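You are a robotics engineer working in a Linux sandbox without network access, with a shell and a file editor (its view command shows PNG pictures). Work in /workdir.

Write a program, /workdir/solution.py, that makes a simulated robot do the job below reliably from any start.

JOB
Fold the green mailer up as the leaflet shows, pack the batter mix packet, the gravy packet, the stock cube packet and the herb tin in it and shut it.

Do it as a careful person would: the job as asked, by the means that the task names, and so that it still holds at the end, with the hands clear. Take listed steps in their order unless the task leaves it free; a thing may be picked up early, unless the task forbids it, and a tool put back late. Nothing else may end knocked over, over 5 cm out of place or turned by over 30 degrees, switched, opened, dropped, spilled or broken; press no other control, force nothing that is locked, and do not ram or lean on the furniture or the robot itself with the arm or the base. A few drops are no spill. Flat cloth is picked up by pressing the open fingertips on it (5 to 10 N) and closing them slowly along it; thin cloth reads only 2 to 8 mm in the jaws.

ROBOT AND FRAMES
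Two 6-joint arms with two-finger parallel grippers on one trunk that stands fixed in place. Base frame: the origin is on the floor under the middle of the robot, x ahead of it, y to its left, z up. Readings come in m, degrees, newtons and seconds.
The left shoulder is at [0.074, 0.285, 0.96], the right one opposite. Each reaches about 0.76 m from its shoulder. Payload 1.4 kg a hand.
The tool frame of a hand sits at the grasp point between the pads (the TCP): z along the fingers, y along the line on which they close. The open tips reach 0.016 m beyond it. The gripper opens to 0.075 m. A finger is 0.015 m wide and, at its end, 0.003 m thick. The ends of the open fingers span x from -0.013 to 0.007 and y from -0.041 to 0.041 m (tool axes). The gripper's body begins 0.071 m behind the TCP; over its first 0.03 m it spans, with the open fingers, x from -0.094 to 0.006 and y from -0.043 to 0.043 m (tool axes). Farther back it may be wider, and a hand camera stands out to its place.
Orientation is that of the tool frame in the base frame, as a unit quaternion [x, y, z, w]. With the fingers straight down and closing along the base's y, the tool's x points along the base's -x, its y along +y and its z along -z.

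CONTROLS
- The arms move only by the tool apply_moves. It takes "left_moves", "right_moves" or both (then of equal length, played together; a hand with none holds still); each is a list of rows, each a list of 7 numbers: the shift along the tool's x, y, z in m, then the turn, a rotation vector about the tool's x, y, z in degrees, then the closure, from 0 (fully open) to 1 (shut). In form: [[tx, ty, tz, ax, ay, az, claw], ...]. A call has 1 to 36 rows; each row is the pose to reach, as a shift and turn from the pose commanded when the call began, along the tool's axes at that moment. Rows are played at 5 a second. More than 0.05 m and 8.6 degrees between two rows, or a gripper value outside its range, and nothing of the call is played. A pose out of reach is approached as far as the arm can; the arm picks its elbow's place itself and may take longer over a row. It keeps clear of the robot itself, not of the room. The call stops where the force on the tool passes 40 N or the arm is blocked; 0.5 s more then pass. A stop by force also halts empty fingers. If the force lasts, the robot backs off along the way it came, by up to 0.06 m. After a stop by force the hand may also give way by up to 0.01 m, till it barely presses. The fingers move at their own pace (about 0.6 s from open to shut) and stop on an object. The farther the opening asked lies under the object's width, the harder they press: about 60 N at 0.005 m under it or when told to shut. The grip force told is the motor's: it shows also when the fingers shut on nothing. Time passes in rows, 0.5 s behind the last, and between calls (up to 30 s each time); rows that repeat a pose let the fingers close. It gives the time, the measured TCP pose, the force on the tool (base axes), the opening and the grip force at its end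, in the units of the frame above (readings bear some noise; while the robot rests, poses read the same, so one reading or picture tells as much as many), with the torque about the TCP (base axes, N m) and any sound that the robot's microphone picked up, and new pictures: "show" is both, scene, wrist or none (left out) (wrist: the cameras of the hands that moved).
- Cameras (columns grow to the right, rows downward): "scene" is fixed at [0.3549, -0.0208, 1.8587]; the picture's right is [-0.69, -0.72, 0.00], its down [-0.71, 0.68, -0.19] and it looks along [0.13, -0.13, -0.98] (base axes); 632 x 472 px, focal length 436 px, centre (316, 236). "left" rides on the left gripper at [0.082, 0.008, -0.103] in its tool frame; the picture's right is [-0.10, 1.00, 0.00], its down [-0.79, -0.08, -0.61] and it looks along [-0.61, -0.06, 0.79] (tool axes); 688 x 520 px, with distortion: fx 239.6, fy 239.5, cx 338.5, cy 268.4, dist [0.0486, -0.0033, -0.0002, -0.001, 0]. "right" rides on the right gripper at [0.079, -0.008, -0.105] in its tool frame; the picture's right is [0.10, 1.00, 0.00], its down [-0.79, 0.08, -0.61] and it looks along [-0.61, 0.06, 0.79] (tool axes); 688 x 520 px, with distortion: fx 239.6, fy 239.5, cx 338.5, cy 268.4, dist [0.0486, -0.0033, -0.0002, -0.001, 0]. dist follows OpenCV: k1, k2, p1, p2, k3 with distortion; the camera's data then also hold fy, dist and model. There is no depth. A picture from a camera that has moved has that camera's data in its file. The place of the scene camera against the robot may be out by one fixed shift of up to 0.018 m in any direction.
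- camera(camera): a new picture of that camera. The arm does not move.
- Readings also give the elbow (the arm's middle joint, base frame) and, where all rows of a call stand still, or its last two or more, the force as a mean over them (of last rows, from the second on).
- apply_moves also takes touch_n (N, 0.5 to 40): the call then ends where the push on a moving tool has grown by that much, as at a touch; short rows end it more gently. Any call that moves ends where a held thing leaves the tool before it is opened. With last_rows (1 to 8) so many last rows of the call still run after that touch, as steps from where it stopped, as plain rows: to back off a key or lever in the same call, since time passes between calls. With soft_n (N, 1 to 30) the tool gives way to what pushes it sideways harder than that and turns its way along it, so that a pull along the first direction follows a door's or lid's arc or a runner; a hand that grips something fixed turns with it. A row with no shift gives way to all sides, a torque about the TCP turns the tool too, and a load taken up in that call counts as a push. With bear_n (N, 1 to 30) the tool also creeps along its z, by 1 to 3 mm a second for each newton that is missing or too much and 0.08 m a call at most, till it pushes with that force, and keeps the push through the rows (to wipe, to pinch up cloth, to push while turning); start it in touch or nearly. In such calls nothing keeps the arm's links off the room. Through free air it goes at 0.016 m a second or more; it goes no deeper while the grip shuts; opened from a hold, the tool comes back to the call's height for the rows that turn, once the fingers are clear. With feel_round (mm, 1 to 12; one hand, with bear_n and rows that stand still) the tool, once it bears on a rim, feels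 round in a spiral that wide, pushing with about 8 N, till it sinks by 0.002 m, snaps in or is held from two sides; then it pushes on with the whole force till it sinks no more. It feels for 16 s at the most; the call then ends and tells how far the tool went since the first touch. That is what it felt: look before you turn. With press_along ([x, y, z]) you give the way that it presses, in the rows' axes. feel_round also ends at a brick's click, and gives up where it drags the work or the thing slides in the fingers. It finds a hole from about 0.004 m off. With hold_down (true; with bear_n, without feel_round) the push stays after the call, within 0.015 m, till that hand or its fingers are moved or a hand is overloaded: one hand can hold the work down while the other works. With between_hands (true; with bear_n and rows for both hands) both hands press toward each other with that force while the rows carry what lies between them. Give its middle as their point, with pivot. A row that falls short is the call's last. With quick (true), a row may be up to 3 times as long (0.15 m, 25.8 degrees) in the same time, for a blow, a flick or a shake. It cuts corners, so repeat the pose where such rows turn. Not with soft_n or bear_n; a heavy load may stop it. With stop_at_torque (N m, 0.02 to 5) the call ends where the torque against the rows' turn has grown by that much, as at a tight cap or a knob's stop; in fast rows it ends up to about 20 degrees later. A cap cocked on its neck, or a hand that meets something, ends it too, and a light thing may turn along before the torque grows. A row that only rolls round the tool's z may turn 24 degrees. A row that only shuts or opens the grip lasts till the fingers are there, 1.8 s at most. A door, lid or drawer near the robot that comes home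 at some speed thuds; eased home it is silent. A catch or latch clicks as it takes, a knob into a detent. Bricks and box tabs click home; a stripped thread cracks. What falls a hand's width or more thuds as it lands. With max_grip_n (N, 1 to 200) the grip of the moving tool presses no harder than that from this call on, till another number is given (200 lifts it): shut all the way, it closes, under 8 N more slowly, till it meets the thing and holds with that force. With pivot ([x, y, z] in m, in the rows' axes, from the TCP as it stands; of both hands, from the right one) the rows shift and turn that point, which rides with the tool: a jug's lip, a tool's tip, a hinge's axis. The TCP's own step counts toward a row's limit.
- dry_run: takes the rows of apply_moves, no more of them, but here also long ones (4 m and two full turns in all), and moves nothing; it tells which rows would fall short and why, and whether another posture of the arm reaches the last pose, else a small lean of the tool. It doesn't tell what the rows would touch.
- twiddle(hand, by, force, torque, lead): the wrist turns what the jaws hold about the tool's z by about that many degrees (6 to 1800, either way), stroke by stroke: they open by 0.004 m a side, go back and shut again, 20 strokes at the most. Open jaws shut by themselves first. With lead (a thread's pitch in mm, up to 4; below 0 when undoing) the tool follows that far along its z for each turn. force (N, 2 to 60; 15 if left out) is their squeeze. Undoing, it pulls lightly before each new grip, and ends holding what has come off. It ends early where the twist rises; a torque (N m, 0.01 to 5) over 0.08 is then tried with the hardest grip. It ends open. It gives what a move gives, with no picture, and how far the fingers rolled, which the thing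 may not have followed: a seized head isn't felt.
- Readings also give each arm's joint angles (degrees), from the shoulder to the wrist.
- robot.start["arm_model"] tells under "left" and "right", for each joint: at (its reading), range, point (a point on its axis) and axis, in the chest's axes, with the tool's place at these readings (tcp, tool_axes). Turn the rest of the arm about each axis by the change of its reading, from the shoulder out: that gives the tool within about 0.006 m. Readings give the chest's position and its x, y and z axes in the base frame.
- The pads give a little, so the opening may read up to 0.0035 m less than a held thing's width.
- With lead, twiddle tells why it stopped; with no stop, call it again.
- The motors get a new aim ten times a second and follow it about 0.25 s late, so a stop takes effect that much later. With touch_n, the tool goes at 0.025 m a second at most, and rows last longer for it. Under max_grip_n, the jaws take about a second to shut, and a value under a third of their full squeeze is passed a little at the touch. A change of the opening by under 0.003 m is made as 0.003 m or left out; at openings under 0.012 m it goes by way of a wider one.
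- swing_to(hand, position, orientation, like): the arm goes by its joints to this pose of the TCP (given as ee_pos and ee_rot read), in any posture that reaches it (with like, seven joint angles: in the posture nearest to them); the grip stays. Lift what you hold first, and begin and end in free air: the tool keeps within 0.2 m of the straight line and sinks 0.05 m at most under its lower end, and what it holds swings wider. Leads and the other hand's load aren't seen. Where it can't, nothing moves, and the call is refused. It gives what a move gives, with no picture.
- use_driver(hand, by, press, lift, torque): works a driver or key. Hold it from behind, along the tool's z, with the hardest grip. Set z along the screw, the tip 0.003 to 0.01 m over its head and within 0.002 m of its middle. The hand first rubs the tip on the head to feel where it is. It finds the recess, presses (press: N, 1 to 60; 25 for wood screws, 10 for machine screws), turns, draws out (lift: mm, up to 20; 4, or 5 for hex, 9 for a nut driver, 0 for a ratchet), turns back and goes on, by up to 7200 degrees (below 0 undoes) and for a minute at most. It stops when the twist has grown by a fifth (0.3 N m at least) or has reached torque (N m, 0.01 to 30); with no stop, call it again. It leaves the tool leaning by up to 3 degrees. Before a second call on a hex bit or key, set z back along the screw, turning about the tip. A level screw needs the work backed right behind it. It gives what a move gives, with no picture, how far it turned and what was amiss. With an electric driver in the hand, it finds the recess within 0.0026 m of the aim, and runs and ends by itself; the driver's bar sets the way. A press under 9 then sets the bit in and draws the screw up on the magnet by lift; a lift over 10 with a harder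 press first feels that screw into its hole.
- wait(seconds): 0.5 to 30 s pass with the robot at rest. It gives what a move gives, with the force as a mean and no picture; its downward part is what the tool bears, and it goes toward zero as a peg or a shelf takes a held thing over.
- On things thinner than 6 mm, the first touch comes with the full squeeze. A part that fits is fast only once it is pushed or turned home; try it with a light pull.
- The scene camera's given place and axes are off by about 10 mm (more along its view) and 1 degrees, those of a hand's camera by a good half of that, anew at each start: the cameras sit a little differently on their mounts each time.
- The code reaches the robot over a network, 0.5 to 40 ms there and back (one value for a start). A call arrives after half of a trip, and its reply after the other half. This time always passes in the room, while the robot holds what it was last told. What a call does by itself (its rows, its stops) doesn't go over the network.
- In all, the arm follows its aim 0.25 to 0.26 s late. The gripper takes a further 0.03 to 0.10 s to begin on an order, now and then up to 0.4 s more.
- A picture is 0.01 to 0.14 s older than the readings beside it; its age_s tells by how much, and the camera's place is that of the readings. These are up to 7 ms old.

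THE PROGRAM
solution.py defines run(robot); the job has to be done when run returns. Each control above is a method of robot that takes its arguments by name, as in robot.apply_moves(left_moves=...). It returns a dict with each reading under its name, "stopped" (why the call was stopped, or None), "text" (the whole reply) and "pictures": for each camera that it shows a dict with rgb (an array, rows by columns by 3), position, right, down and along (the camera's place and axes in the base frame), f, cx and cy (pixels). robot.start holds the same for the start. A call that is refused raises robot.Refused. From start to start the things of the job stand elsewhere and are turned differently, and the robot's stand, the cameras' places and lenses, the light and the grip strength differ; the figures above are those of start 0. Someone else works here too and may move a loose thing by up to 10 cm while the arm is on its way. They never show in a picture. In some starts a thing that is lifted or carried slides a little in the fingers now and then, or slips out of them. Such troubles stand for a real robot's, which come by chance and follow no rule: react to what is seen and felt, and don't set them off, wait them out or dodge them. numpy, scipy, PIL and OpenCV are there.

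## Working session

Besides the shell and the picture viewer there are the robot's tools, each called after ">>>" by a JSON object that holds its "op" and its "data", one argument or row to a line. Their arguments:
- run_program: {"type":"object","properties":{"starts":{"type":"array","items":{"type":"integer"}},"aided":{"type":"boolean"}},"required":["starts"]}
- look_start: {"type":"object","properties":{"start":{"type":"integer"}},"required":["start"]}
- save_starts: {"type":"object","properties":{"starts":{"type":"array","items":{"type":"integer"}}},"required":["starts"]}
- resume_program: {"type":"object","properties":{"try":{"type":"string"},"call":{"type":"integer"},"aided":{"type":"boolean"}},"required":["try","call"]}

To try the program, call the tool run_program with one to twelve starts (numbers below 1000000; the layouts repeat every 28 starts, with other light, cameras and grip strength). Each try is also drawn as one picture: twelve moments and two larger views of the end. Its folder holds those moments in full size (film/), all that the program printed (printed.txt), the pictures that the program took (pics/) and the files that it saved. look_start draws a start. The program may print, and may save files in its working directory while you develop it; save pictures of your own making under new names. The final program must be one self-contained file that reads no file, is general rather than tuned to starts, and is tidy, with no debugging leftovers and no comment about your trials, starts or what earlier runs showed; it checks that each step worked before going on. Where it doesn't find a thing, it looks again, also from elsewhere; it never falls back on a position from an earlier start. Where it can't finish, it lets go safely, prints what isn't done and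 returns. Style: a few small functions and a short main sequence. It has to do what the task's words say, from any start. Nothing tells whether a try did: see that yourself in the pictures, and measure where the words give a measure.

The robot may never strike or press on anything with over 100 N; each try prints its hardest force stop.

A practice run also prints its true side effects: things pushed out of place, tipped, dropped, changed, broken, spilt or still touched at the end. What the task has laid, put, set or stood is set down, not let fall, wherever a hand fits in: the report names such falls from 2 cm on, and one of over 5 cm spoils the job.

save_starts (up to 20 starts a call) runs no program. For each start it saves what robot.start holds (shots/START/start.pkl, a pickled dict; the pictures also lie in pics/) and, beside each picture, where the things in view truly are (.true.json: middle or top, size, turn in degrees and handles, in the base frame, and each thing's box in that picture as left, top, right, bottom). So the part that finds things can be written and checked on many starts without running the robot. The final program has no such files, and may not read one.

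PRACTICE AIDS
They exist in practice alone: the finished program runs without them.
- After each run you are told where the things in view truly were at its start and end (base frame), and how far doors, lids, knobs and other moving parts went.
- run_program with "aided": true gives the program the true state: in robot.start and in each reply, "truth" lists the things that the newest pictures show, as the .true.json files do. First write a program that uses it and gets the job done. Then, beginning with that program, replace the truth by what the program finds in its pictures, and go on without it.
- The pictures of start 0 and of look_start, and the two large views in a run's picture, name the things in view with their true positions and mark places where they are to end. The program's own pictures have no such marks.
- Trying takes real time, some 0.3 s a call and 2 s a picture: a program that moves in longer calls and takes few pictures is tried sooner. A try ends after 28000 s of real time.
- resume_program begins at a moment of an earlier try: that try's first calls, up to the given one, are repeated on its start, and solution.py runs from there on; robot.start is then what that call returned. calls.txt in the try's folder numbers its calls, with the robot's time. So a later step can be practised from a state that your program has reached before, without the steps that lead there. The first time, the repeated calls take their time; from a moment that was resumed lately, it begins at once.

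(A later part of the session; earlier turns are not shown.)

>>> {"op": "run_program", "data": {
  "starts": [217,190,1121,1125,1126,1127,1128,1129,1130,1132,1141,1145],
  "aided": true
}}

```text
start 217: the program ran to its end; ended at 1268 s after 924 calls; force stops 0; side effects: none; picture: runs/152_start217/film.png
truly, at the start (base frame, m): green mailer middle [0.414, 0.092, 0.741], turned -101.0 degrees; batter mix packet middle [0.533, -0.244, 0.755], turned -33.0 degrees; green mailer inside top [0.418, 0.091, 0.743], turned -101.0 degrees; gravy packet middle [0.489, -0.304, 0.754], turned -38.0 degrees; stock cube packet middle [0.445, -0.363, 0.753], turned -34.0 degrees; herb tin middle [0.401, -0.423, 0.754], turned -39.0 degrees; green mailer right front ear middle [0.291, -0.021, 0.741], turned to -0.0 degrees (shut 90.0, open 0.0); green mailer right outer wall middle [0.386, -0.046, 0.741], turned to 0.0 degrees (shut 90.0, open 0.0); green mailer right wall top middle [0.378, -0.081, 0.741], turned to 0.0 degrees (shut 90.0, open 0.0); green mailer front wall middle [0.317, 0.112, 0.741], turned to 0.0 degrees (shut 90.0, open 0.0); green mailer right inner wall middle [0.371, -0.116, 0.741], turned to 0.0 degrees (shut 90.0, open 0.0); green mailer right back ear middle [0.483, -0.06, 0.741], turned to 0.0 degrees (shut 90.0, open 0.0); green mailer back wall middle [0.511, 0.072, 0.741], turned to -0.0 degrees (shut 90.0, open 0.0); green mailer left front ear middle [0.345, 0.243, 0.741], turned to -0.0 degrees (shut 90.0, open 0.0); green mailer left outer wall middle [0.442, 0.23, 0.741], turned to 0.0 degrees (shut 90.0, open 0.0); green mailer right lid wing middle [0.583, -0.067, 0.741], turned to 0.0 degrees (shut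 90.0, open 0.0)
truly, at the end (base frame, m): green mailer left wall top middle [0.372, 0.3, 0.807], turned to 79.8 degrees (shut 90.0, open 0.0); green mailer left outer wall middle [0.372, 0.304, 0.774], turned to 89.7 degrees (shut 90.0, open 0.0); green mailer left lid wing middle [0.372, 0.293, 0.78], turned to 89.1 degrees (shut 90.0, open 0.0); green mailer left inner wall middle [0.372, 0.297, 0.776], turned to 99.4 degrees (shut 90.0, open 0.0); green mailer right wall top middle [0.383, 0.09, 0.806], turned to 90.9 degrees (shut 90.0, open 0.0); green mailer right outer wall middle [0.383, 0.087, 0.774], turned to 89.6 degrees (shut 90.0, open 0.0); green mailer right inner wall middle [0.382, 0.094, 0.774], turned to 88.4 degrees (shut 90.0, open 0.0); green mailer right lid wing middle [0.382, 0.1, 0.78], turned to 92.7 degrees (shut 90.0, open 0.0); green mailer lid middle [0.378, 0.195, 0.804], turned to 90.9 degrees (shut 90.0, open 0.0); green mailer front wall middle [0.311, 0.192, 0.774], turned to 89.2 degrees (shut 90.0, open 0.0); green mailer tuck flap middle [0.314, 0.192, 0.773], turned to 88.8 degrees (shut 90.0, open 0.0); green mailer back wall middle [0.443, 0.199, 0.774], turned to 91.2 degrees (shut 90.0, open 0.0); small steel tray middle [0.469, -0.331, 0.746], turned -36.0 degrees
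truly, parts that move: green mailer right front ear turns from 90 (shut) to 0 (open) degrees: -0 at the start, -57.6 to 157 on the way, 89.6 at the end; green mailer right outer wall turns from 90 (shut) to 0 (open) degrees: 0 at the start, 0 to 90.7 on the way, 89.6 at the end; green mailer right wall top turns from 90 (shut) to 0 (open) degrees: 0 at the start, -9.2 to 98.1 on the way, 90.9 at the end; green mailer front wall turns from 90 (shut) to 0 (open) degrees: 0 at the start, 0 to 155.1 on the way, 89.2 at the end; green mailer right inner wall turns from 90 (shut) to 0 (open) degrees: 0 at the start, -15 to 100.8 on the way, 88.4 at the end; green mailer right back ear turns from 90 (shut) to 0 (open) degrees: 0 at the start, -48.6 to 159.6 on the way, 90 at the end; green mailer back wall turns from 90 (shut) to 0 (open) degrees: -0 at the start, -0 to 154.1 on the way, 91.2 at the end; green mailer left front ear turns from 90 (shut) to 0 (open) degrees: -0 at the start, -58.4 to 156.9 on the way, 89.6 at the end
== #924 END t=1268 real=2308

start 190: the program ran to its end; ended at 1324 s after 966 calls; force stops 0; side effects: none; picture: runs/152_start190/film.png
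truly, at the start (base frame, m): green mailer middle [0.424, 0.2, 0.741], turned -27.0 degrees; batter mix packet middle [0.523, -0.161, 0.755], turned 16.0 degrees; green mailer inside top [0.426, 0.203, 0.743], turned -27.0 degrees; gravy packet middle [0.54, -0.233, 0.754], turned 11.0 degrees; stock cube packet middle [0.557, -0.305, 0.753], turned 15.0 degrees; herb tin middle [0.574, -0.377, 0.754], turned 10.0 degrees; green mailer front wall middle [0.379, 0.111, 0.741], turned to 0.0 degrees (shut 90.0, open 0.0); green mailer left front ear middle [0.259, 0.173, 0.741], turned to -0.0 degrees (shut 90.0, open 0.0); green mailer right front ear middle [0.5, 0.052, 0.741], turned to -0.0 degrees (shut 90.0, open 0.0); green mailer left outer wall middle [0.298, 0.263, 0.741], turned to -0.0 degrees (shut 90.0, open 0.0); green mailer left wall top middle [0.266, 0.279, 0.741], turned to -0.0 degrees (shut 90.0, open 0.0); green mailer right outer wall middle [0.55, 0.136, 0.741], turned to 0.0 degrees (shut 90.0, open 0.0); green mailer left inner wall middle [0.234, 0.295, 0.741], turned to -0.0 degrees (shut 90.0, open 0.0); green mailer back wall middle [0.469, 0.288, 0.741], turned to -0.0 degrees (shut 90.0, open 0.0); green mailer right wall top middle [0.582, 0.12, 0.741], turned to 0.0 degrees (shut 90.0, open 0.0); green mailer left back ear middle [0.347, 0.348, 0.741], turned to 0.0 degrees (shut 90.0, open 0.0)
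truly, at the end (base frame, m): green mailer left wall top middle [0.363, 0.294, 0.807], turned to 83.2 degrees (shut 90.0, open 0.0); green mailer left lid wing middle [0.363, 0.286, 0.78], turned to 89.1 degrees (shut 90.0, open 0.0); green mailer left outer wall middle [0.362, 0.298, 0.774], turned to 89.6 degrees (shut 90.0, open 0.0); green mailer left inner wall middle [0.363, 0.29, 0.775], turned to 96.2 degrees (shut 90.0, open 0.0); green mailer right wall top middle [0.379, 0.085, 0.806], turned to 94.0 degrees (shut 90.0, open 0.0); green mailer right outer wall middle [0.379, 0.081, 0.774], turned to 89.6 degrees (shut 90.0, open 0.0); green mailer right inner wall middle [0.379, 0.088, 0.774], turned to 85.4 degrees (shut 90.0, open 0.0); green mailer right lid wing middle [0.378, 0.094, 0.78], turned to 92.5 degrees (shut 90.0, open 0.0); green mailer lid middle [0.371, 0.189, 0.804], turned to 90.9 degrees (shut 90.0, open 0.0); green mailer front wall middle [0.304, 0.184, 0.774], turned to 89.2 degrees (shut 90.0, open 0.0); green mailer tuck flap middle [0.307, 0.184, 0.773], turned to 88.8 degrees (shut 90.0, open 0.0); green mailer back wall middle [0.436, 0.195, 0.774], turned to 91.2 degrees (shut 90.0, open 0.0); small steel tray middle [0.549, -0.266, 0.746], turned 13.0 degrees
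truly, parts that move: green mailer front wall turns from 90 (shut) to 0 (open) degrees: 0 at the start, 0 to 155.1 on the way, 89.2 at the end; green mailer left front ear turns from 90 (shut) to 0 (open) degrees: -0 at the start, -58.6 to 164.1 on the way, 89.6 at the end; green mailer right front ear turns from 90 (shut) to 0 (open) degrees: -0 at the start, -54.2 to 158.7 on the way, 89.6 at the end; green mailer left outer wall turns from 90 (shut) to 0 (open) degrees: -0 at the start, -0 to 90.4 on the way, 89.6 at the end; green mailer left wall top turns from 90 (shut) to 0 (open) degrees: -0 at the start, -0 to 99.4 on the way, 83.2 at the end; green mailer right outer wall turns from 90 (shut) to 0 (open) degrees: 0 at the start, -0.1 to 90.4 on the way, 89.6 at the end; green mailer left inner wall turns from 90 (shut) to 0 (open) degrees: -0 at the start, -0 to 98.1 on the way, 96.2 at the end; green mailer back wall turns from 90 (shut) to 0 (open) degrees: -0 at the start, -0 to 154.6 on the way, 91.2 at the end
== #966 END t=1324 real=2328

start 1121: the program ran to its end; ended at 1353 s after 963 calls; force stops 0; side effects: none; picture: runs/152_start1121/film.png
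truly, at the start (base frame, m): green mailer middle [0.416, 0.127, 0.741], turned -109.0 degrees; batter mix packet middle [0.386, -0.205, 0.755], turned 83.0 degrees; green mailer inside top [0.42, 0.126, 0.743], turned -109.0 degrees; gravy packet middle [0.459, -0.218, 0.754], turned 78.0 degrees; stock cube packet middle [0.532, -0.231, 0.753], turned 82.0 degrees; herb tin middle [0.605, -0.245, 0.754], turned 77.0 degrees; green mailer front wall middle [0.323, 0.16, 0.741], turned to 0.0 degrees (shut 90.0, open 0.0); green mailer right front ear middle [0.279, 0.032, 0.741], turned to -0.0 degrees (shut 90.0, open 0.0); green mailer right outer wall middle [0.37, -0.006, 0.741], turned to 0.0 degrees (shut 90.0, open 0.0); green mailer right wall top middle [0.358, -0.04, 0.741], turned to 0.0 degrees (shut 90.0, open 0.0); green mailer right inner wall middle [0.346, -0.073, 0.741], turned to 0.0 degrees (shut 90.0, open 0.0); small steel tray middle [0.492, -0.224, 0.746], turned 80.0 degrees; green mailer back wall middle [0.51, 0.094, 0.741], turned to -0.0 degrees (shut 90.0, open 0.0); green mailer left front ear middle [0.368, 0.287, 0.741], turned to -0.0 degrees (shut 90.0, open 0.0); green mailer right back ear middle [0.464, -0.033, 0.741], turned to 0.0 degrees (shut 90.0, open 0.0); green mailer left outer wall middle [0.462, 0.26, 0.741], turned to 0.0 degrees (shut 90.0, open 0.0)
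truly, at the end (base frame, m): green mailer left wall top middle [0.386, 0.296, 0.807], turned to 81.1 degrees (shut 90.0, open 0.0); green mailer left outer wall middle [0.386, 0.3, 0.774], turned to 89.6 degrees (shut 90.0, open 0.0); green mailer left lid wing middle [0.386, 0.288, 0.78], turned to 90.9 degrees (shut 90.0, open 0.0); green mailer left inner wall middle [0.386, 0.293, 0.776], turned to 98.2 degrees (shut 90.0, open 0.0); green mailer right wall top middle [0.392, 0.086, 0.807], turned to 85.9 degrees (shut 90.0, open 0.0); green mailer right outer wall middle [0.392, 0.083, 0.774], turned to 89.6 degrees (shut 90.0, open 0.0); green mailer right inner wall middle [0.392, 0.09, 0.775], turned to 93.5 degrees (shut 90.0, open 0.0); green mailer right lid wing middle [0.391, 0.095, 0.78], turned to 92.2 degrees (shut 90.0, open 0.0); green mailer lid middle [0.389, 0.191, 0.804], turned to 90.8 degrees (shut 90.0, open 0.0); green mailer front wall middle [0.322, 0.19, 0.774], turned to 89.2 degrees (shut 90.0, open 0.0); green mailer tuck flap middle [0.325, 0.19, 0.773], turned to 88.8 degrees (shut 90.0, open 0.0); green mailer back wall middle [0.455, 0.193, 0.774], turned to 91.2 degrees (shut 90.0, open 0.0); small steel tray middle [0.492, -0.224, 0.746], turned 80.0 degrees
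truly, parts that move: green mailer front wall turns from 90 (shut) to 0 (open) degrees: 0 at the start, 0 to 155.3 on the way, 89.2 at the end; green mailer right front ear turns from 90 (shut) to 0 (open) degrees: -0 at the start, -58.1 to 157.2 on the way, 89.6 at the end; green mailer right outer wall turns from 90 (shut) to 0 (open) degrees: 0 at the start, 0 to 90.4 on the way, 89.6 at the end; green mailer right wall top turns from 90 (shut) to 0 (open) degrees: 0 at the start, -1.3 to 99.7 on the way, 85.9 at the end; green mailer right inner wall turns from 90 (shut) to 0 (open) degrees: 0 at the start, -1.1 to 109.1 on the way, 93.5 at the end; green mailer back wall turns from 90 (shut) to 0 (open) degrees: -0 at the start, -0 to 153.3 on the way, 91.2 at the end; green mailer left front ear turns from 90 (shut) to 0 (open) degrees: -0 at the start, -59.1 to 155.1 on the way, 89.6 at the end; green mailer right back ear turns from 90 (shut) to 0 (open) degrees: 0 at the start, -45.4 to 156.3 on the way, 90 at the end
Stopped in slide_blank: a fingertip came down past the table's edge
== #963 END t=1353 real=2444

start 1125: the program ran to its end; ended at 1355 s after 994 calls; force stops 0; side effects: none; picture: runs/152_start1125/film.png
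truly, at the start (base frame, m): green mailer middle [0.449, 0.132, 0.741], turned -125.0 degrees; batter mix packet middle [0.492, -0.162, 0.755], turned -18.0 degrees; green mailer inside top [0.453, 0.13, 0.743], turned -125.0 degrees; gravy packet middle [0.465, -0.231, 0.754], turned -23.0 degrees; stock cube packet middle [0.438, -0.3, 0.753], turned -19.0 degrees; herb tin middle [0.412, -0.369, 0.754], turned -24.0 degrees; green mailer right front ear middle [0.292, 0.077, 0.741], turned to -0.0 degrees (shut 90.0, open 0.0); green mailer right wall top middle [0.349, -0.014, 0.741], turned to 0.0 degrees (shut 90.0, open 0.0); green mailer right outer wall middle [0.369, 0.016, 0.741], turned to 0.0 degrees (shut 90.0, open 0.0); green mailer right inner wall middle [0.329, -0.043, 0.741], turned to 0.0 degrees (shut 90.0, open 0.0); green mailer front wall middle [0.368, 0.188, 0.741], turned to 0.0 degrees (shut 90.0, open 0.0); small steel tray middle [0.453, -0.263, 0.746], turned -21.0 degrees; green mailer right back ear middle [0.453, -0.034, 0.741], turned to 0.0 degrees (shut 90.0, open 0.0); green mailer back wall middle [0.531, 0.076, 0.741], turned to -0.0 degrees (shut 90.0, open 0.0); green mailer left front ear middle [0.445, 0.299, 0.741], turned to -0.0 degrees (shut 90.0, open 0.0); green mailer right lid wing middle [0.543, -0.08, 0.741], turned to 0.0 degrees (shut 90.0, open 0.0)
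truly, at the end (base frame, m): green mailer left wall top middle [0.384, 0.277, 0.807], turned to 82.6 degrees (shut 90.0, open 0.0); green mailer left outer wall middle [0.384, 0.28, 0.774], turned to 89.6 degrees (shut 90.0, open 0.0); green mailer left lid wing middle [0.383, 0.269, 0.78], turned to 89.1 degrees (shut 90.0, open 0.0); green mailer left inner wall middle [0.384, 0.273, 0.775], turned to 96.7 degrees (shut 90.0, open 0.0); green mailer right wall top middle [0.381, 0.067, 0.806], turned to 93.8 degrees (shut 90.0, open 0.0); green mailer right outer wall middle [0.381, 0.063, 0.774], turned to 89.6 degrees (shut 90.0, open 0.0); green mailer right lid wing middle [0.381, 0.075, 0.78], turned to 90.8 degrees (shut 90.0, open 0.0); green mailer right inner wall middle [0.382, 0.07, 0.774], turned to 85.5 degrees (shut 90.0, open 0.0); green mailer lid middle [0.383, 0.172, 0.804], turned to 90.9 degrees (shut 90.0, open 0.0); green mailer front wall middle [0.316, 0.173, 0.774], turned to 89.2 degrees (shut 90.0, open 0.0); green mailer tuck flap middle [0.319, 0.173, 0.773], turned to 88.8 degrees (shut 90.0, open 0.0); green mailer back wall middle [0.448, 0.171, 0.774], turned to 91.2 degrees (shut 90.0, open 0.0); small steel tray middle [0.453, -0.263, 0.746], turned -21.0 degrees
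truly, parts that move: green mailer right front ear turns from 90 (shut) to 0 (open) degrees: -0 at the start, -58.4 to 155.1 on the way, 89.6 at the end; green mailer right wall top turns from 90 (shut) to 0 (open) degrees: 0 at the start, -0.1 to 97.9 on the way, 93.8 at the end; green mailer right outer wall turns from 90 (shut) to 0 (open) degrees: 0 at the start, -0.1 to 90.4 on the way, 89.6 at the end; green mailer right inner wall turns from 90 (shut) to 0 (open) degrees: 0 at the start, -0.1 to 100.8 on the way, 85.5 at the end; green mailer front wall turns from 90 (shut) to 0 (open) degrees: 0 at the start, 0 to 156.3 on the way, 89.2 at the end; green mailer right back ear turns from 90 (shut) to 0 (open) degrees: 0 at the start, -50 to 157.4 on the way, 90 at the end; green mailer back wall turns from 90 (shut) to 0 (open) degrees: -0 at the start, -0 to 154.3 on the way, 91.2 at the end; green mailer left front ear turns from 90 (shut) to 0 (open) degrees: -0 at the start, -62.4 to 165.6 on the way, 89.6 at the end
Stopped in slide_blank: a fingertip came down past the table's edge
== #994 END t=1355 real=2410

start 1126: the program ran to its end; ended at 1383 s after 993 calls; force stops 0; side effects: none; picture: runs/152_start1126/film.png
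truly, at the start (base frame, m): green mailer middle [0.395, 0.168, 0.741], turned -118.0 degrees; batter mix packet middle [0.295, -0.181, 0.755], turned 42.0 degrees; green mailer inside top [0.399, 0.167, 0.743], turned -118.0 degrees; gravy packet middle [0.341, -0.239, 0.754], turned 37.0 degrees; stock cube packet middle [0.388, -0.296, 0.753], turned 41.0 degrees; herb tin middle [0.434, -0.354, 0.754], turned 36.0 degrees; small steel tray middle [0.363, -0.265, 0.746], turned 39.0 degrees; green mailer right front ear middle [0.246, 0.095, 0.741], turned to -0.0 degrees (shut 90.0, open 0.0); green mailer right outer wall middle [0.329, 0.044, 0.741], turned to 0.0 degrees (shut 90.0, open 0.0); green mailer right wall top middle [0.313, 0.012, 0.741], turned to 0.0 degrees (shut 90.0, open 0.0); green mailer right inner wall middle [0.296, -0.019, 0.741], turned to 0.0 degrees (shut 90.0, open 0.0); green mailer front wall middle [0.308, 0.214, 0.741], turned to 0.0 degrees (shut 90.0, open 0.0); green mailer right back ear middle [0.419, 0.003, 0.741], turned to 0.0 degrees (shut 90.0, open 0.0); green mailer back wall middle [0.483, 0.122, 0.741], turned to -0.0 degrees (shut 90.0, open 0.0); green mailer right lid wing middle [0.513, -0.031, 0.741], turned to 0.0 degrees (shut 90.0, open 0.0); green mailer left front ear middle [0.372, 0.333, 0.741], turned to -0.0 degrees (shut 90.0, open 0.0)
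truly, at the end (base frame, m): green mailer middle [0.389, 0.177, 0.741], turned -88.0 degrees; green mailer left wall top middle [0.386, 0.282, 0.807], turned to 83.9 degrees (shut 90.0, open 0.0); green mailer left outer wall middle [0.385, 0.285, 0.774], turned to 89.6 degrees (shut 90.0, open 0.0); green mailer left lid wing middle [0.386, 0.274, 0.78], turned to 89.1 degrees (shut 90.0, open 0.0); green mailer left inner wall middle [0.386, 0.278, 0.775], turned to 95.4 degrees (shut 90.0, open 0.0); green mailer right wall top middle [0.392, 0.071, 0.807], turned to 82.1 degrees (shut 90.0, open 0.0); green mailer right outer wall middle [0.392, 0.068, 0.774], turned to 89.6 degrees (shut 90.0, open 0.0); green mailer right inner wall middle [0.392, 0.075, 0.775], turned to 97.3 degrees (shut 90.0, open 0.0); green mailer right lid wing middle [0.392, 0.079, 0.78], turned to 89.2 degrees (shut 90.0, open 0.0); green mailer lid middle [0.389, 0.177, 0.804], turned to 90.9 degrees (shut 90.0, open 0.0); green mailer front wall middle [0.322, 0.174, 0.774], turned to 89.2 degrees (shut 90.0, open 0.0); green mailer tuck flap middle [0.325, 0.175, 0.773], turned to 88.8 degrees (shut 90.0, open 0.0); green mailer back wall middle [0.455, 0.179, 0.774], turned to 91.2 degrees (shut 90.0, open 0.0); small steel tray middle [0.363, -0.265, 0.746], turned 39.0 degrees
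truly, parts that move: green mailer right front ear turns from 90 (shut) to 0 (open) degrees: -0 at the start, -70.6 to 159.1 on the way, 89.6 at the end; green mailer right outer wall turns from 90 (shut) to 0 (open) degrees: 0 at the start, 0 to 90.4 on the way, 89.6 at the end; green mailer right wall top turns from 90 (shut) to 0 (open) degrees: 0 at the start, 0 to 99.5 on the way, 82.1 at the end; green mailer right inner wall turns from 90 (shut) to 0 (open) degrees: 0 at the start, -0.1 to 110.3 on the way, 97.3 at the end; green mailer front wall turns from 90 (shut) to 0 (open) degrees: 0 at the start, 0 to 158.8 on the way, 89.2 at the end; green mailer right back ear turns from 90 (shut) to 0 (open) degrees: 0 at the start, -58.7 to 153.4 on the way, 89.6 at the end; green mailer back wall turns from 90 (shut) to 0 (open) degrees: -0 at the start, -0 to 157 on the way, 91.2 at the end; green mailer right lid wing turns from 90 (shut) to 0 (open) degrees: 0 at the start, -0.2 to 155.1 on the way, 89.2 at the end
Stopped in pack_item: the batter mix packet didn't get to its place
== #993 END t=1382 real=2469

start 1127: the program ran to its end; ended at 1405 s after 1021 calls; force stops 0; side effects: none; picture: runs/152_start1127/film.png
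truly, at the start (base frame, m): green mailer middle [0.451, 0.272, 0.741], turned -142.0 degrees; batter mix packet middle [0.659, -0.172, 0.755], turned -89.0 degrees; green mailer inside top [0.453, 0.269, 0.743], turned -142.0 degrees; gravy packet middle [0.585, -0.17, 0.754], turned -94.0 degrees; stock cube packet middle [0.511, -0.167, 0.753], turned -90.0 degrees; herb tin middle [0.437, -0.164, 0.754], turned -95.0 degrees; green mailer right outer wall middle [0.339, 0.185, 0.741], turned to 0.0 degrees (shut 90.0, open 0.0); green mailer right wall top middle [0.311, 0.163, 0.741], turned to 0.0 degrees (shut 90.0, open 0.0); green mailer right inner wall middle [0.283, 0.141, 0.741], turned to 0.0 degrees (shut 90.0, open 0.0); green mailer right back ear middle [0.404, 0.112, 0.741], turned to 0.0 degrees (shut 90.0, open 0.0); green mailer right front ear middle [0.284, 0.266, 0.741], turned to -0.0 degrees (shut 90.0, open 0.0); green mailer back wall middle [0.512, 0.194, 0.741], turned to -0.0 degrees (shut 90.0, open 0.0); green mailer front wall middle [0.39, 0.35, 0.741], turned to 0.0 degrees (shut 90.0, open 0.0); green mailer right lid wing middle [0.477, 0.042, 0.741], turned to 0.0 degrees (shut 90.0, open 0.0); green mailer lid middle [0.572, 0.117, 0.741], turned to 0.0 degrees (shut 90.0, open 0.0); green mailer left outer wall middle [0.562, 0.359, 0.741], turned to 0.0 degrees (shut 90.0, open 0.0)
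truly, at the end (base frame, m): green mailer left wall top middle [0.38, 0.291, 0.807], turned to 80.2 degrees (shut 90.0, open 0.0); green mailer left outer wall middle [0.38, 0.294, 0.774], turned to 89.7 degrees (shut 90.0, open 0.0); green mailer left lid wing middle [0.38, 0.283, 0.78], turned to 89.1 degrees (shut 90.0, open 0.0); green mailer left inner wall middle [0.38, 0.287, 0.776], turned to 99.0 degrees (shut 90.0, open 0.0); green mailer right wall top middle [0.384, 0.08, 0.807], turned to 81.7 degrees (shut 90.0, open 0.0); green mailer right outer wall middle [0.384, 0.077, 0.774], turned to 89.6 degrees (shut 90.0, open 0.0); green mailer right inner wall middle [0.384, 0.084, 0.775], turned to 97.6 degrees (shut 90.0, open 0.0); green mailer right lid wing middle [0.383, 0.088, 0.78], turned to 89.1 degrees (shut 90.0, open 0.0); green mailer lid middle [0.382, 0.185, 0.804], turned to 90.9 degrees (shut 90.0, open 0.0); green mailer front wall middle [0.315, 0.184, 0.774], turned to 89.2 degrees (shut 90.0, open 0.0); green mailer tuck flap middle [0.318, 0.184, 0.773], turned to 88.8 degrees (shut 90.0, open 0.0); green mailer back wall middle [0.448, 0.187, 0.774], turned to 91.2 degrees (shut 90.0, open 0.0); small steel tray middle [0.55, -0.168, 0.746], turned -92.0 degrees
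truly, parts that move: green mailer right outer wall turns from 90 (shut) to 0 (open) degrees: 0 at the start, 0 to 90.4 on the way, 89.6 at the end; green mailer right wall top turns from 90 (shut) to 0 (open) degrees: 0 at the start, -0.4 to 92.9 on the way, 81.7 at the end; green mailer right inner wall turns from 90 (shut) to 0 (open) degrees: 0 at the start, -0.2 to 100.6 on the way, 97.6 at the end; green mailer right back ear turns from 90 (shut) to 0 (open) degrees: 0 at the start, -35.7 to 152.9 on the way, 90 at the end; green mailer right front ear turns from 90 (shut) to 0 (open) degrees: -0 at the start, -27.9 to 157.3 on the way, 89.6 at the end; green mailer back wall turns from 90 (shut) to 0 (open) degrees: -0 at the start, -0 to 150.4 on the way, 91.2 at the end; green mailer front wall turns from 90 (shut) to 0 (open) degrees: 0 at the start, 0 to 147 on the way, 89.2 at the end; green mailer right lid wing turns from 90 (shut) to 0 (open) degrees: 0 at the start, 0 to 153.2 on the way, 89.1 at the end
== #1021 END t=1405 real=2471

start 1128: the program ran to its end; ended at 1211 s after 904 calls; force stops 0; side effects: none; picture: runs/152_start1128/film.png
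truly, at the start (base frame, m): green mailer middle [0.302, 0.13, 0.741], turned -79.0 degrees; batter mix packet middle [0.465, -0.249, 0.755], turned 54.0 degrees; green mailer inside top [0.306, 0.131, 0.743], turned -79.0 degrees; gravy packet middle [0.522, -0.295, 0.754], turned 49.0 degrees; stock cube packet middle [0.58, -0.342, 0.753], turned 53.0 degrees; herb tin middle [0.637, -0.388, 0.754], turned 48.0 degrees; green mailer right front ear middle [0.233, -0.021, 0.741], turned to -0.0 degrees (shut 90.0, open 0.0); green mailer right outer wall middle [0.33, -0.008, 0.741], turned to 0.0 degrees (shut 90.0, open 0.0); green mailer right wall top middle [0.337, -0.043, 0.741], turned to 0.0 degrees (shut 90.0, open 0.0); green mailer right inner wall middle [0.343, -0.078, 0.741], turned to 0.0 degrees (shut 90.0, open 0.0); green mailer front wall middle [0.205, 0.111, 0.741], turned to 0.0 degrees (shut 90.0, open 0.0); green mailer right back ear middle [0.424, 0.017, 0.741], turned to 0.0 degrees (shut 90.0, open 0.0); green mailer back wall middle [0.4, 0.15, 0.741], turned to -0.0 degrees (shut 90.0, open 0.0); pot stand frame middle [0.505, -0.715, 0.749], turned -90.0 degrees; green mailer left front ear middle [0.18, 0.244, 0.741], turned to -0.0 degrees (shut 90.0, open 0.0); green mailer right lid wing middle [0.52, 0.05, 0.741], turned to 0.0 degrees (shut 90.0, open 0.0)
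truly, at the end (base frame, m): green mailer left wall top middle [0.385, 0.292, 0.807], turned to 85.1 degrees (shut 90.0, open 0.0); green mailer left outer wall middle [0.385, 0.295, 0.774], turned to 89.6 degrees (shut 90.0, open 0.0); green mailer left lid wing middle [0.385, 0.284, 0.78], turned to 89.1 degrees (shut 90.0, open 0.0); green mailer left inner wall middle [0.385, 0.288, 0.775], turned to 94.3 degrees (shut 90.0, open 0.0); green mailer right wall top middle [0.387, 0.081, 0.807], turned to 82.5 degrees (shut 90.0, open 0.0); green mailer right outer wall middle [0.387, 0.078, 0.774], turned to 89.6 degrees (shut 90.0, open 0.0); green mailer right inner wall middle [0.387, 0.085, 0.775], turned to 96.9 degrees (shut 90.0, open 0.0); green mailer right lid wing middle [0.387, 0.09, 0.78], turned to 92.0 degrees (shut 90.0, open 0.0); green mailer lid middle [0.386, 0.186, 0.804], turned to 90.9 degrees (shut 90.0, open 0.0); green mailer front wall middle [0.319, 0.186, 0.774], turned to 89.2 degrees (shut 90.0, open 0.0); green mailer tuck flap middle [0.322, 0.186, 0.773], turned to 88.8 degrees (shut 90.0, open 0.0); green mailer back wall middle [0.452, 0.187, 0.774], turned to 91.2 degrees (shut 90.0, open 0.0); small steel tray middle [0.549, -0.317, 0.746], turned 51.0 degrees
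truly, parts that move: green mailer right front ear turns from 90 (shut) to 0 (open) degrees: -0 at the start, -56.8 to 159.9 on the way, 89.6 at the end; green mailer right outer wall turns from 90 (shut) to 0 (open) degrees: 0 at the start, -0.1 to 90.4 on the way, 89.6 at the end; green mailer right wall top turns from 90 (shut) to 0 (open) degrees: 0 at the start, -0.6 to 98.1 on the way, 82.5 at the end; green mailer right inner wall turns from 90 (shut) to 0 (open) degrees: 0 at the start, -0.4 to 99.9 on the way, 96.9 at the end; green mailer front wall turns from 90 (shut) to 0 (open) degrees: 0 at the start, 0 to 155.8 on the way, 89.2 at the end; green mailer right back ear turns from 90 (shut) to 0 (open) degrees: 0 at the start, -47.2 to 157.1 on the way, 90 at the end; green mailer back wall turns from 90 (shut) to 0 (open) degrees: -0 at the start, -0 to 153.7 on the way, 91.2 at the end; green mailer left front ear turns from 90 (shut) to 0 (open) degrees: -0 at the start, -61 to 158.4 on the way, 89.6 at the end
== #904 END t=1210 real=2245

start 1129: the program ran to its end; ended at 1297 s after 918 calls; force stops 0; side effects: none; picture: runs/152_start1129/film.png
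truly, at the start (base frame, m): green mailer middle [0.304, 0.133, 0.741], turned -74.0 degrees; batter mix packet middle [0.22, -0.234, 0.755], turned 101.0 degrees; green mailer inside top [0.307, 0.134, 0.743], turned -74.0 degrees; gravy packet middle [0.293, -0.224, 0.754], turned 96.0 degrees; stock cube packet middle [0.366, -0.213, 0.753], turned 100.0 degrees; herb tin middle [0.44, -0.202, 0.754], turned 95.0 degrees; small steel tray middle [0.327, -0.219, 0.746], turned 98.0 degrees; green mailer right outer wall middle [0.343, -0.003, 0.741], turned to 0.0 degrees (shut 90.0, open 0.0); green mailer front wall middle [0.209, 0.105, 0.741], turned to 0.0 degrees (shut 90.0, open 0.0); green mailer back wall middle [0.399, 0.161, 0.741], turned to -0.0 degrees (shut 90.0, open 0.0); green mailer right wall top middle [0.353, -0.037, 0.741], turned to 0.0 degrees (shut 90.0, open 0.0); green mailer right front ear middle [0.248, -0.024, 0.741], turned to -0.0 degrees (shut 90.0, open 0.0); green mailer right back ear middle [0.435, 0.031, 0.741], turned to 0.0 degrees (shut 90.0, open 0.0); green mailer right inner wall middle [0.363, -0.071, 0.741], turned to 0.0 degrees (shut 90.0, open 0.0); green mailer left outer wall middle [0.264, 0.268, 0.741], turned to 0.0 degrees (shut 90.0, open 0.0); green mailer lid middle [0.492, 0.188, 0.741], turned to 0.0 degrees (shut 90.0, open 0.0)
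truly, at the end (base frame, m): green mailer left wall top middle [0.384, 0.302, 0.807], turned to 81.8 degrees (shut 90.0, open 0.0); green mailer left outer wall middle [0.384, 0.306, 0.774], turned to 89.6 degrees (shut 90.0, open 0.0); green mailer left lid wing middle [0.384, 0.295, 0.78], turned to 89.1 degrees (shut 90.0, open 0.0); green mailer left inner wall middle [0.384, 0.299, 0.775], turned to 97.5 degrees (shut 90.0, open 0.0); green mailer right wall top middle [0.396, 0.092, 0.806], turned to 94.2 degrees (shut 90.0, open 0.0); green mailer right outer wall middle [0.396, 0.089, 0.774], turned to 89.6 degrees (shut 90.0, open 0.0); green mailer right inner wall middle [0.396, 0.096, 0.774], turned to 85.2 degrees (shut 90.0, open 0.0); green mailer right lid wing middle [0.395, 0.102, 0.78], turned to 93.0 degrees (shut 90.0, open 0.0); green mailer lid middle [0.39, 0.197, 0.804], turned to 90.8 degrees (shut 90.0, open 0.0); small steel tray middle [0.327, -0.219, 0.746], turned 98.0 degrees; green mailer front wall middle [0.323, 0.194, 0.774], turned to 89.2 degrees (shut 90.0, open 0.0); green mailer tuck flap middle [0.326, 0.194, 0.773], turned to 88.8 degrees (shut 90.0, open 0.0); green mailer back wall middle [0.456, 0.201, 0.774], turned to 91.2 degrees (shut 90.0, open 0.0)
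truly, parts that move: green mailer right outer wall turns from 90 (shut) to 0 (open) degrees: 0 at the start, 0 to 90.4 on the way, 89.6 at the end; green mailer front wall turns from 90 (shut) to 0 (open) degrees: 0 at the start, 0 to 149.1 on the way, 89.2 at the end; green mailer back wall turns from 90 (shut) to 0 (open) degrees: -0 at the start, -0.1 to 146 on the way, 91.2 at the end; green mailer right wall top turns from 90 (shut) to 0 (open) degrees: 0 at the start, -1.3 to 98.5 on the way, 94.2 at the end; green mailer right front ear turns from 90 (shut) to 0 (open) degrees: -0 at the start, -36 to 159.7 on the way, 89.6 at the end; green mailer right back ear turns from 90 (shut) to 0 (open) degrees: 0 at the start, -22.7 to 157.8 on the way, 90 at the end; green mailer right inner wall turns from 90 (shut) to 0 (open) degrees: 0 at the start, -1.1 to 100.3 on the way, 85.2 at the end; green mailer left outer wall turns from 90 (shut) to 0 (open) degrees: 0 at the start, 0 to 90.4 on the way, 89.6 at the end
== #918 END t=1297 real=2382

start 1130: the program ran to its end; ended at 1422 s after 1030 calls; force stops 0; side effects: none; picture: runs/152_start1130/film.png
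truly, at the start (base frame, m): green mailer middle [0.368, 0.188, 0.741], turned -89.0 degrees; batter mix packet middle [0.471, -0.13, 0.755], turned 115.0 degrees; green mailer inside top [0.372, 0.188, 0.743], turned -89.0 degrees; gravy packet middle [0.539, -0.101, 0.754], turned 110.0 degrees; stock cube packet middle [0.608, -0.073, 0.753], turned 114.0 degrees; herb tin middle [0.676, -0.045, 0.754], turned 109.0 degrees; green mailer front wall middle [0.269, 0.186, 0.741], turned to 0.0 degrees (shut 90.0, open 0.0); green mailer right front ear middle [0.273, 0.051, 0.741], turned to -0.0 degrees (shut 90.0, open 0.0); green mailer right outer wall middle [0.371, 0.047, 0.741], turned to 0.0 degrees (shut 90.0, open 0.0); green mailer left front ear middle [0.268, 0.321, 0.741], turned to -0.0 degrees (shut 90.0, open 0.0); green mailer right wall top middle [0.371, 0.011, 0.741], turned to 0.0 degrees (shut 90.0, open 0.0); pot stand frame middle [0.555, -0.565, 0.749], turned -90.0 degrees; green mailer back wall middle [0.467, 0.19, 0.741], turned to -0.0 degrees (shut 90.0, open 0.0); green mailer left outer wall middle [0.366, 0.329, 0.741], turned to 0.0 degrees (shut 90.0, open 0.0); green mailer right inner wall middle [0.372, -0.024, 0.741], turned to 0.0 degrees (shut 90.0, open 0.0); green mailer right back ear middle [0.468, 0.055, 0.741], turned to 0.0 degrees (shut 90.0, open 0.0)
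truly, at the end (base frame, m): green mailer middle [0.374, 0.188, 0.741], turned -86.0 degrees; green mailer left wall top middle [0.367, 0.293, 0.807], turned to 79.8 degrees (shut 90.0, open 0.0); green mailer left outer wall middle [0.367, 0.296, 0.774], turned to 89.7 degrees (shut 90.0, open 0.0); green mailer left lid wing middle [0.368, 0.285, 0.78], turned to 89.1 degrees (shut 90.0, open 0.0); green mailer left inner wall middle [0.368, 0.289, 0.776], turned to 99.5 degrees (shut 90.0, open 0.0); green mailer right wall top middle [0.382, 0.083, 0.806], turned to 94.0 degrees (shut 90.0, open 0.0); green mailer right outer wall middle [0.382, 0.079, 0.774], turned to 89.6 degrees (shut 90.0, open 0.0); green mailer right inner wall middle [0.381, 0.086, 0.774], turned to 85.4 degrees (shut 90.0, open 0.0); green mailer right lid wing middle [0.381, 0.092, 0.78], turned to 92.9 degrees (shut 90.0, open 0.0); green mailer lid middle [0.375, 0.188, 0.804], turned to 90.9 degrees (shut 90.0, open 0.0); green mailer front wall middle [0.308, 0.183, 0.774], turned to 89.2 degrees (shut 90.0, open 0.0); green mailer tuck flap middle [0.311, 0.183, 0.773], turned to 88.8 degrees (shut 90.0, open 0.0); green mailer back wall middle [0.44, 0.192, 0.774], turned to 91.2 degrees (shut 90.0, open 0.0); small steel tray middle [0.571, -0.088, 0.746], turned 112.0 degrees
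truly, parts that move: green mailer front wall turns from 90 (shut) to 0 (open) degrees: 0 at the start, 0 to 153.7 on the way, 89.2 at the end; green mailer right front ear turns from 90 (shut) to 0 (open) degrees: -0 at the start, -53.5 to 159.8 on the way, 89.6 at the end; green mailer right outer wall turns from 90 (shut) to 0 (open) degrees: 0 at the start, -0.1 to 90.4 on the way, 89.6 at the end; green mailer left front ear turns from 90 (shut) to 0 (open) degrees: -0 at the start, -53.7 to 156.8 on the way, 89.6 at the end; green mailer right wall top turns from 90 (shut) to 0 (open) degrees: 0 at the start, -0.4 to 99.6 on the way, 94 at the end; green mailer back wall turns from 90 (shut) to 0 (open) degrees: -0 at the start, -0 to 151.9 on the way, 91.2 at the end; green mailer left outer wall turns from 90 (shut) to 0 (open) degrees: 0 at the start, 0 to 90.4 on the way, 89.7 at the end; green mailer right inner wall turns from 90 (shut) to 0 (open) degrees: 0 at the start, -0.3 to 99.7 on the way, 85.4 at the end
== #1030 END t=1422 real=2534

start 1132: the program ran to its end; ended at 1479 s after 1074 calls; force stops 0; side effects: none; picture: runs/152_start1132/film.png
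truly, at the start (base frame, m): green mailer middle [0.46, 0.295, 0.741], turned -121.0 degrees; batter mix packet middle [0.398, -0.112, 0.755], turned 111.0 degrees; green mailer inside top [0.464, 0.292, 0.743], turned -121.0 degrees; gravy packet middle [0.468, -0.089, 0.754], turned 106.0 degrees; stock cube packet middle [0.539, -0.066, 0.753], turned 110.0 degrees; herb tin middle [0.609, -0.043, 0.754], turned 105.0 degrees; green mailer right outer wall middle [0.388, 0.174, 0.741], turned to 0.0 degrees (shut 90.0, open 0.0); green mailer right front ear middle [0.307, 0.229, 0.741], turned to -0.0 degrees (shut 90.0, open 0.0); green mailer right wall top middle [0.369, 0.143, 0.741], turned to 0.0 degrees (shut 90.0, open 0.0); green mailer right inner wall middle [0.351, 0.112, 0.741], turned to 0.0 degrees (shut 90.0, open 0.0); green mailer right back ear middle [0.475, 0.129, 0.741], turned to 0.0 degrees (shut 90.0, open 0.0); green mailer front wall middle [0.375, 0.345, 0.741], turned to 0.0 degrees (shut 90.0, open 0.0); green mailer back wall middle [0.545, 0.244, 0.741], turned to -0.0 degrees (shut 90.0, open 0.0); green mailer right lid wing middle [0.568, 0.089, 0.741], turned to 0.0 degrees (shut 90.0, open 0.0); green mailer left front ear middle [0.446, 0.46, 0.741], turned to -0.0 degrees (shut 90.0, open 0.0); green mailer lid middle [0.629, 0.194, 0.741], turned to 0.0 degrees (shut 90.0, open 0.0)
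truly, at the end (base frame, m): green mailer left wall top middle [0.369, 0.297, 0.807], turned to 82.7 degrees (shut 90.0, open 0.0); green mailer left outer wall middle [0.369, 0.301, 0.774], turned to 89.6 degrees (shut 90.0, open 0.0); green mailer left lid wing middle [0.369, 0.29, 0.78], turned to 89.1 degrees (shut 90.0, open 0.0); green mailer left inner wall middle [0.369, 0.294, 0.775], turned to 96.6 degrees (shut 90.0, open 0.0); green mailer right wall top middle [0.377, 0.087, 0.807], turned to 88.8 degrees (shut 90.0, open 0.0); green mailer right outer wall middle [0.377, 0.084, 0.774], turned to 89.6 degrees (shut 90.0, open 0.0); green mailer right inner wall middle [0.377, 0.091, 0.775], turned to 90.5 degrees (shut 90.0, open 0.0); green mailer right lid wing middle [0.376, 0.097, 0.78], turned to 94.3 degrees (shut 90.0, open 0.0); green mailer lid middle [0.373, 0.192, 0.804], turned to 90.9 degrees (shut 90.0, open 0.0); green mailer front wall middle [0.306, 0.19, 0.774], turned to 89.2 degrees (shut 90.0, open 0.0); green mailer tuck flap middle [0.309, 0.19, 0.773], turned to 88.8 degrees (shut 90.0, open 0.0); green mailer back wall middle [0.439, 0.195, 0.774], turned to 91.2 degrees (shut 90.0, open 0.0); small steel tray middle [0.501, -0.078, 0.746], turned 108.0 degrees
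truly, parts that move: green mailer right outer wall turns from 90 (shut) to 0 (open) degrees: 0 at the start, 0 to 90.4 on the way, 89.6 at the end; green mailer right front ear turns from 90 (shut) to 0 (open) degrees: -0 at the start, -59.3 to 158.5 on the way, 89.6 at the end; green mailer right wall top turns from 90 (shut) to 0 (open) degrees: 0 at the start, -0.1 to 99.7 on the way, 88.8 at the end; green mailer right inner wall turns from 90 (shut) to 0 (open) degrees: 0 at the start, -0.1 to 110.7 on the way, 90.5 at the end; green mailer right back ear turns from 90 (shut) to 0 (open) degrees: 0 at the start, -66 to 154.7 on the way, 90 at the end; green mailer front wall turns from 90 (shut) to 0 (open) degrees: 0 at the start, 0 to 156.8 on the way, 89.2 at the end; green mailer back wall turns from 90 (shut) to 0 (open) degrees: -0 at the start, -0 to 159.2 on the way, 91.2 at the end; green mailer right lid wing turns from 90 (shut) to 0 (open) degrees: 0 at the start, -0.6 to 166 on the way, 94.3 at the end
Stopped in pack_item: the jaws missed the herb tin
== #1074 END t=1479 real=2570

start 1141: the program ran to its end; ended at 1268 s after 917 calls; force stops 0; side effects: none; picture: runs/152_start1141/film.png
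truly, at the start (base frame, m): green mailer middle [0.414, 0.092, 0.741], turned -101.0 degrees; batter mix packet middle [0.533, -0.244, 0.755], turned -33.0 degrees; green mailer inside top [0.418, 0.091, 0.743], turned -101.0 degrees; gravy packet middle [0.489, -0.304, 0.754], turned -38.0 degrees; stock cube packet middle [0.445, -0.363, 0.753], turned -34.0 degrees; herb tin middle [0.401, -0.423, 0.754], turned -39.0 degrees; green mailer right front ear middle [0.291, -0.021, 0.741], turned to -0.0 degrees (shut 90.0, open 0.0); green mailer front wall middle [0.317, 0.112, 0.741], turned to 0.0 degrees (shut 90.0, open 0.0); green mailer right outer wall middle [0.386, -0.046, 0.741], turned to 0.0 degrees (shut 90.0, open 0.0); green mailer right wall top middle [0.378, -0.081, 0.741], turned to 0.0 degrees (shut 90.0, open 0.0); green mailer right inner wall middle [0.371, -0.116, 0.741], turned to 0.0 degrees (shut 90.0, open 0.0); green mailer right back ear middle [0.483, -0.06, 0.741], turned to 0.0 degrees (shut 90.0, open 0.0); green mailer left front ear middle [0.345, 0.243, 0.741], turned to -0.0 degrees (shut 90.0, open 0.0); small steel tray middle [0.469, -0.331, 0.746], turned -36.0 degrees; green mailer back wall middle [0.511, 0.072, 0.741], turned to -0.0 degrees (shut 90.0, open 0.0); green mailer left outer wall middle [0.442, 0.23, 0.741], turned to 0.0 degrees (shut 90.0, open 0.0)
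truly, at the end (base frame, m): green mailer left wall top middle [0.369, 0.303, 0.807], turned to 81.6 degrees (shut 90.0, open 0.0); green mailer left outer wall middle [0.369, 0.306, 0.774], turned to 89.6 degrees (shut 90.0, open 0.0); green mailer left lid wing middle [0.369, 0.295, 0.78], turned to 89.1 degrees (shut 90.0, open 0.0); green mailer left inner wall middle [0.369, 0.299, 0.775], turned to 97.7 degrees (shut 90.0, open 0.0); green mailer right wall top middle [0.384, 0.093, 0.806], turned to 91.0 degrees (shut 90.0, open 0.0); green mailer right outer wall middle [0.384, 0.09, 0.774], turned to 89.6 degrees (shut 90.0, open 0.0); green mailer right lid wing middle [0.383, 0.101, 0.78], turned to 90.2 degrees (shut 90.0, open 0.0); green mailer right inner wall middle [0.384, 0.097, 0.774], turned to 88.4 degrees (shut 90.0, open 0.0); green mailer lid middle [0.377, 0.198, 0.804], turned to 90.9 degrees (shut 90.0, open 0.0); green mailer front wall middle [0.31, 0.193, 0.774], turned to 89.2 degrees (shut 90.0, open 0.0); green mailer tuck flap middle [0.313, 0.193, 0.773], turned to 88.7 degrees (shut 90.0, open 0.0); green mailer back wall middle [0.442, 0.203, 0.774], turned to 91.1 degrees (shut 90.0, open 0.0); small steel tray middle [0.469, -0.331, 0.746], turned -36.0 degrees
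truly, parts that move: green mailer right front ear turns from 90 (shut) to 0 (open) degrees: -0 at the start, -58.1 to 156.9 on the way, 89.6 at the end; green mailer front wall turns from 90 (shut) to 0 (open) degrees: 0 at the start, 0 to 156.4 on the way, 89.2 at the end; green mailer right outer wall turns from 90 (shut) to 0 (open) degrees: 0 at the start, 0 to 90.4 on the way, 89.6 at the end; green mailer right wall top turns from 90 (shut) to 0 (open) degrees: 0 at the start, 0 to 99.7 on the way, 91 at the end; green mailer right inner wall turns from 90 (shut) to 0 (open) degrees: 0 at the start, 0 to 100.3 on the way, 88.4 at the end; green mailer right back ear turns from 90 (shut) to 0 (open) degrees: 0 at the start, -68.1 to 157.5 on the way, 90 at the end; green mailer left front ear turns from 90 (shut) to 0 (open) degrees: -0 at the start, -62.9 to 159.6 on the way, 89.6 at the end; green mailer back wall turns from 90 (shut) to 0 (open) degrees: -0 at the start, -0 to 159.9 on the way, 91.1 at the end
== #917 END t=1268 real=2279

start 1145: the program ran to its end; ended at 1411 s after 1043 calls; force stops 0; side effects: none; picture: runs/152_start1145/film.png
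truly, at the start (base frame, m): green mailer middle [0.461, 0.276, 0.741], turned -84.0 degrees; batter mix packet middle [0.385, -0.156, 0.755], turned 80.0 degrees; green mailer inside top [0.465, 0.276, 0.743], turned -84.0 degrees; gravy packet middle [0.457, -0.172, 0.754], turned 75.0 degrees; stock cube packet middle [0.529, -0.188, 0.753], turned 79.0 degrees; herb tin middle [0.602, -0.204, 0.754], turned 74.0 degrees; green mailer right front ear middle [0.378, 0.131, 0.741], turned to -0.0 degrees (shut 90.0, open 0.0); green mailer front wall middle [0.362, 0.265, 0.741], turned to 0.0 degrees (shut 90.0, open 0.0); green mailer right outer wall middle [0.476, 0.136, 0.741], turned to 0.0 degrees (shut 90.0, open 0.0); green mailer right wall top middle [0.479, 0.1, 0.741], turned to 0.0 degrees (shut 90.0, open 0.0); green mailer right inner wall middle [0.483, 0.065, 0.741], turned to 0.0 degrees (shut 90.0, open 0.0); green mailer left front ear middle [0.349, 0.4, 0.741], turned to -0.0 degrees (shut 90.0, open 0.0); green mailer right back ear middle [0.572, 0.152, 0.741], turned to 0.0 degrees (shut 90.0, open 0.0); pot stand frame middle [0.555, -0.565, 0.749], turned -90.0 degrees; green mailer back wall middle [0.559, 0.286, 0.741], turned to -0.0 degrees (shut 90.0, open 0.0); green mailer left outer wall middle [0.446, 0.416, 0.741], turned to 0.0 degrees (shut 90.0, open 0.0)
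truly, at the end (base frame, m): green mailer left wall top middle [0.374, 0.302, 0.807], turned to 82.1 degrees (shut 90.0, open 0.0); green mailer left outer wall middle [0.374, 0.306, 0.774], turned to 89.6 degrees (shut 90.0, open 0.0); green mailer left lid wing middle [0.374, 0.294, 0.78], turned to 89.1 degrees (shut 90.0, open 0.0); green mailer left inner wall middle [0.374, 0.298, 0.775], turned to 97.2 degrees (shut 90.0, open 0.0); green mailer right wall top middle [0.385, 0.092, 0.806], turned to 92.2 degrees (shut 90.0, open 0.0); green mailer right outer wall middle [0.385, 0.089, 0.774], turned to 89.6 degrees (shut 90.0, open 0.0); green mailer right inner wall middle [0.385, 0.096, 0.774], turned to 87.1 degrees (shut 90.0, open 0.0); green mailer right lid wing middle [0.384, 0.102, 0.78], turned to 95.1 degrees (shut 90.0, open 0.0); green mailer lid middle [0.38, 0.197, 0.804], turned to 90.9 degrees (shut 90.0, open 0.0); green mailer front wall middle [0.313, 0.194, 0.774], turned to 89.2 degrees (shut 90.0, open 0.0); green mailer tuck flap middle [0.316, 0.194, 0.773], turned to 88.8 degrees (shut 90.0, open 0.0); green mailer back wall middle [0.445, 0.201, 0.774], turned to 91.2 degrees (shut 90.0, open 0.0); small steel tray middle [0.49, -0.179, 0.746], turned 77.0 degrees
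truly, parts that move: green mailer right front ear turns from 90 (shut) to 0 (open) degrees: -0 at the start, -55.7 to 162.2 on the way, 89.6 at the end; green mailer front wall turns from 90 (shut) to 0 (open) degrees: 0 at the start, -0.1 to 154.8 on the way, 89.2 at the end; green mailer right outer wall turns from 90 (shut) to 0 (open) degrees: 0 at the start, 0 to 90.5 on the way, 89.6 at the end; green mailer right wall top turns from 90 (shut) to 0 (open) degrees: 0 at the start, 0 to 99.4 on the way, 92.2 at the end; green mailer right inner wall turns from 90 (shut) to 0 (open) degrees: 0 at the start, 0 to 99.7 on the way, 87.1 at the end; green mailer left front ear turns from 90 (shut) to 0 (open) degrees: -0 at the start, -57.6 to 155.5 on the way, 89.6 at the end; green mailer right back ear turns from 90 (shut) to 0 (open) degrees: 0 at the start, -41.3 to 161 on the way, 90.2 at the end; green mailer back wall turns from 90 (shut) to 0 (open) degrees: -0 at the start, -0 to 151.9 on the way, 91.2 at the end
Stopped in pack_item: the stock cube packet didn't get to its place
== #1043 END t=1411 real=2511
```

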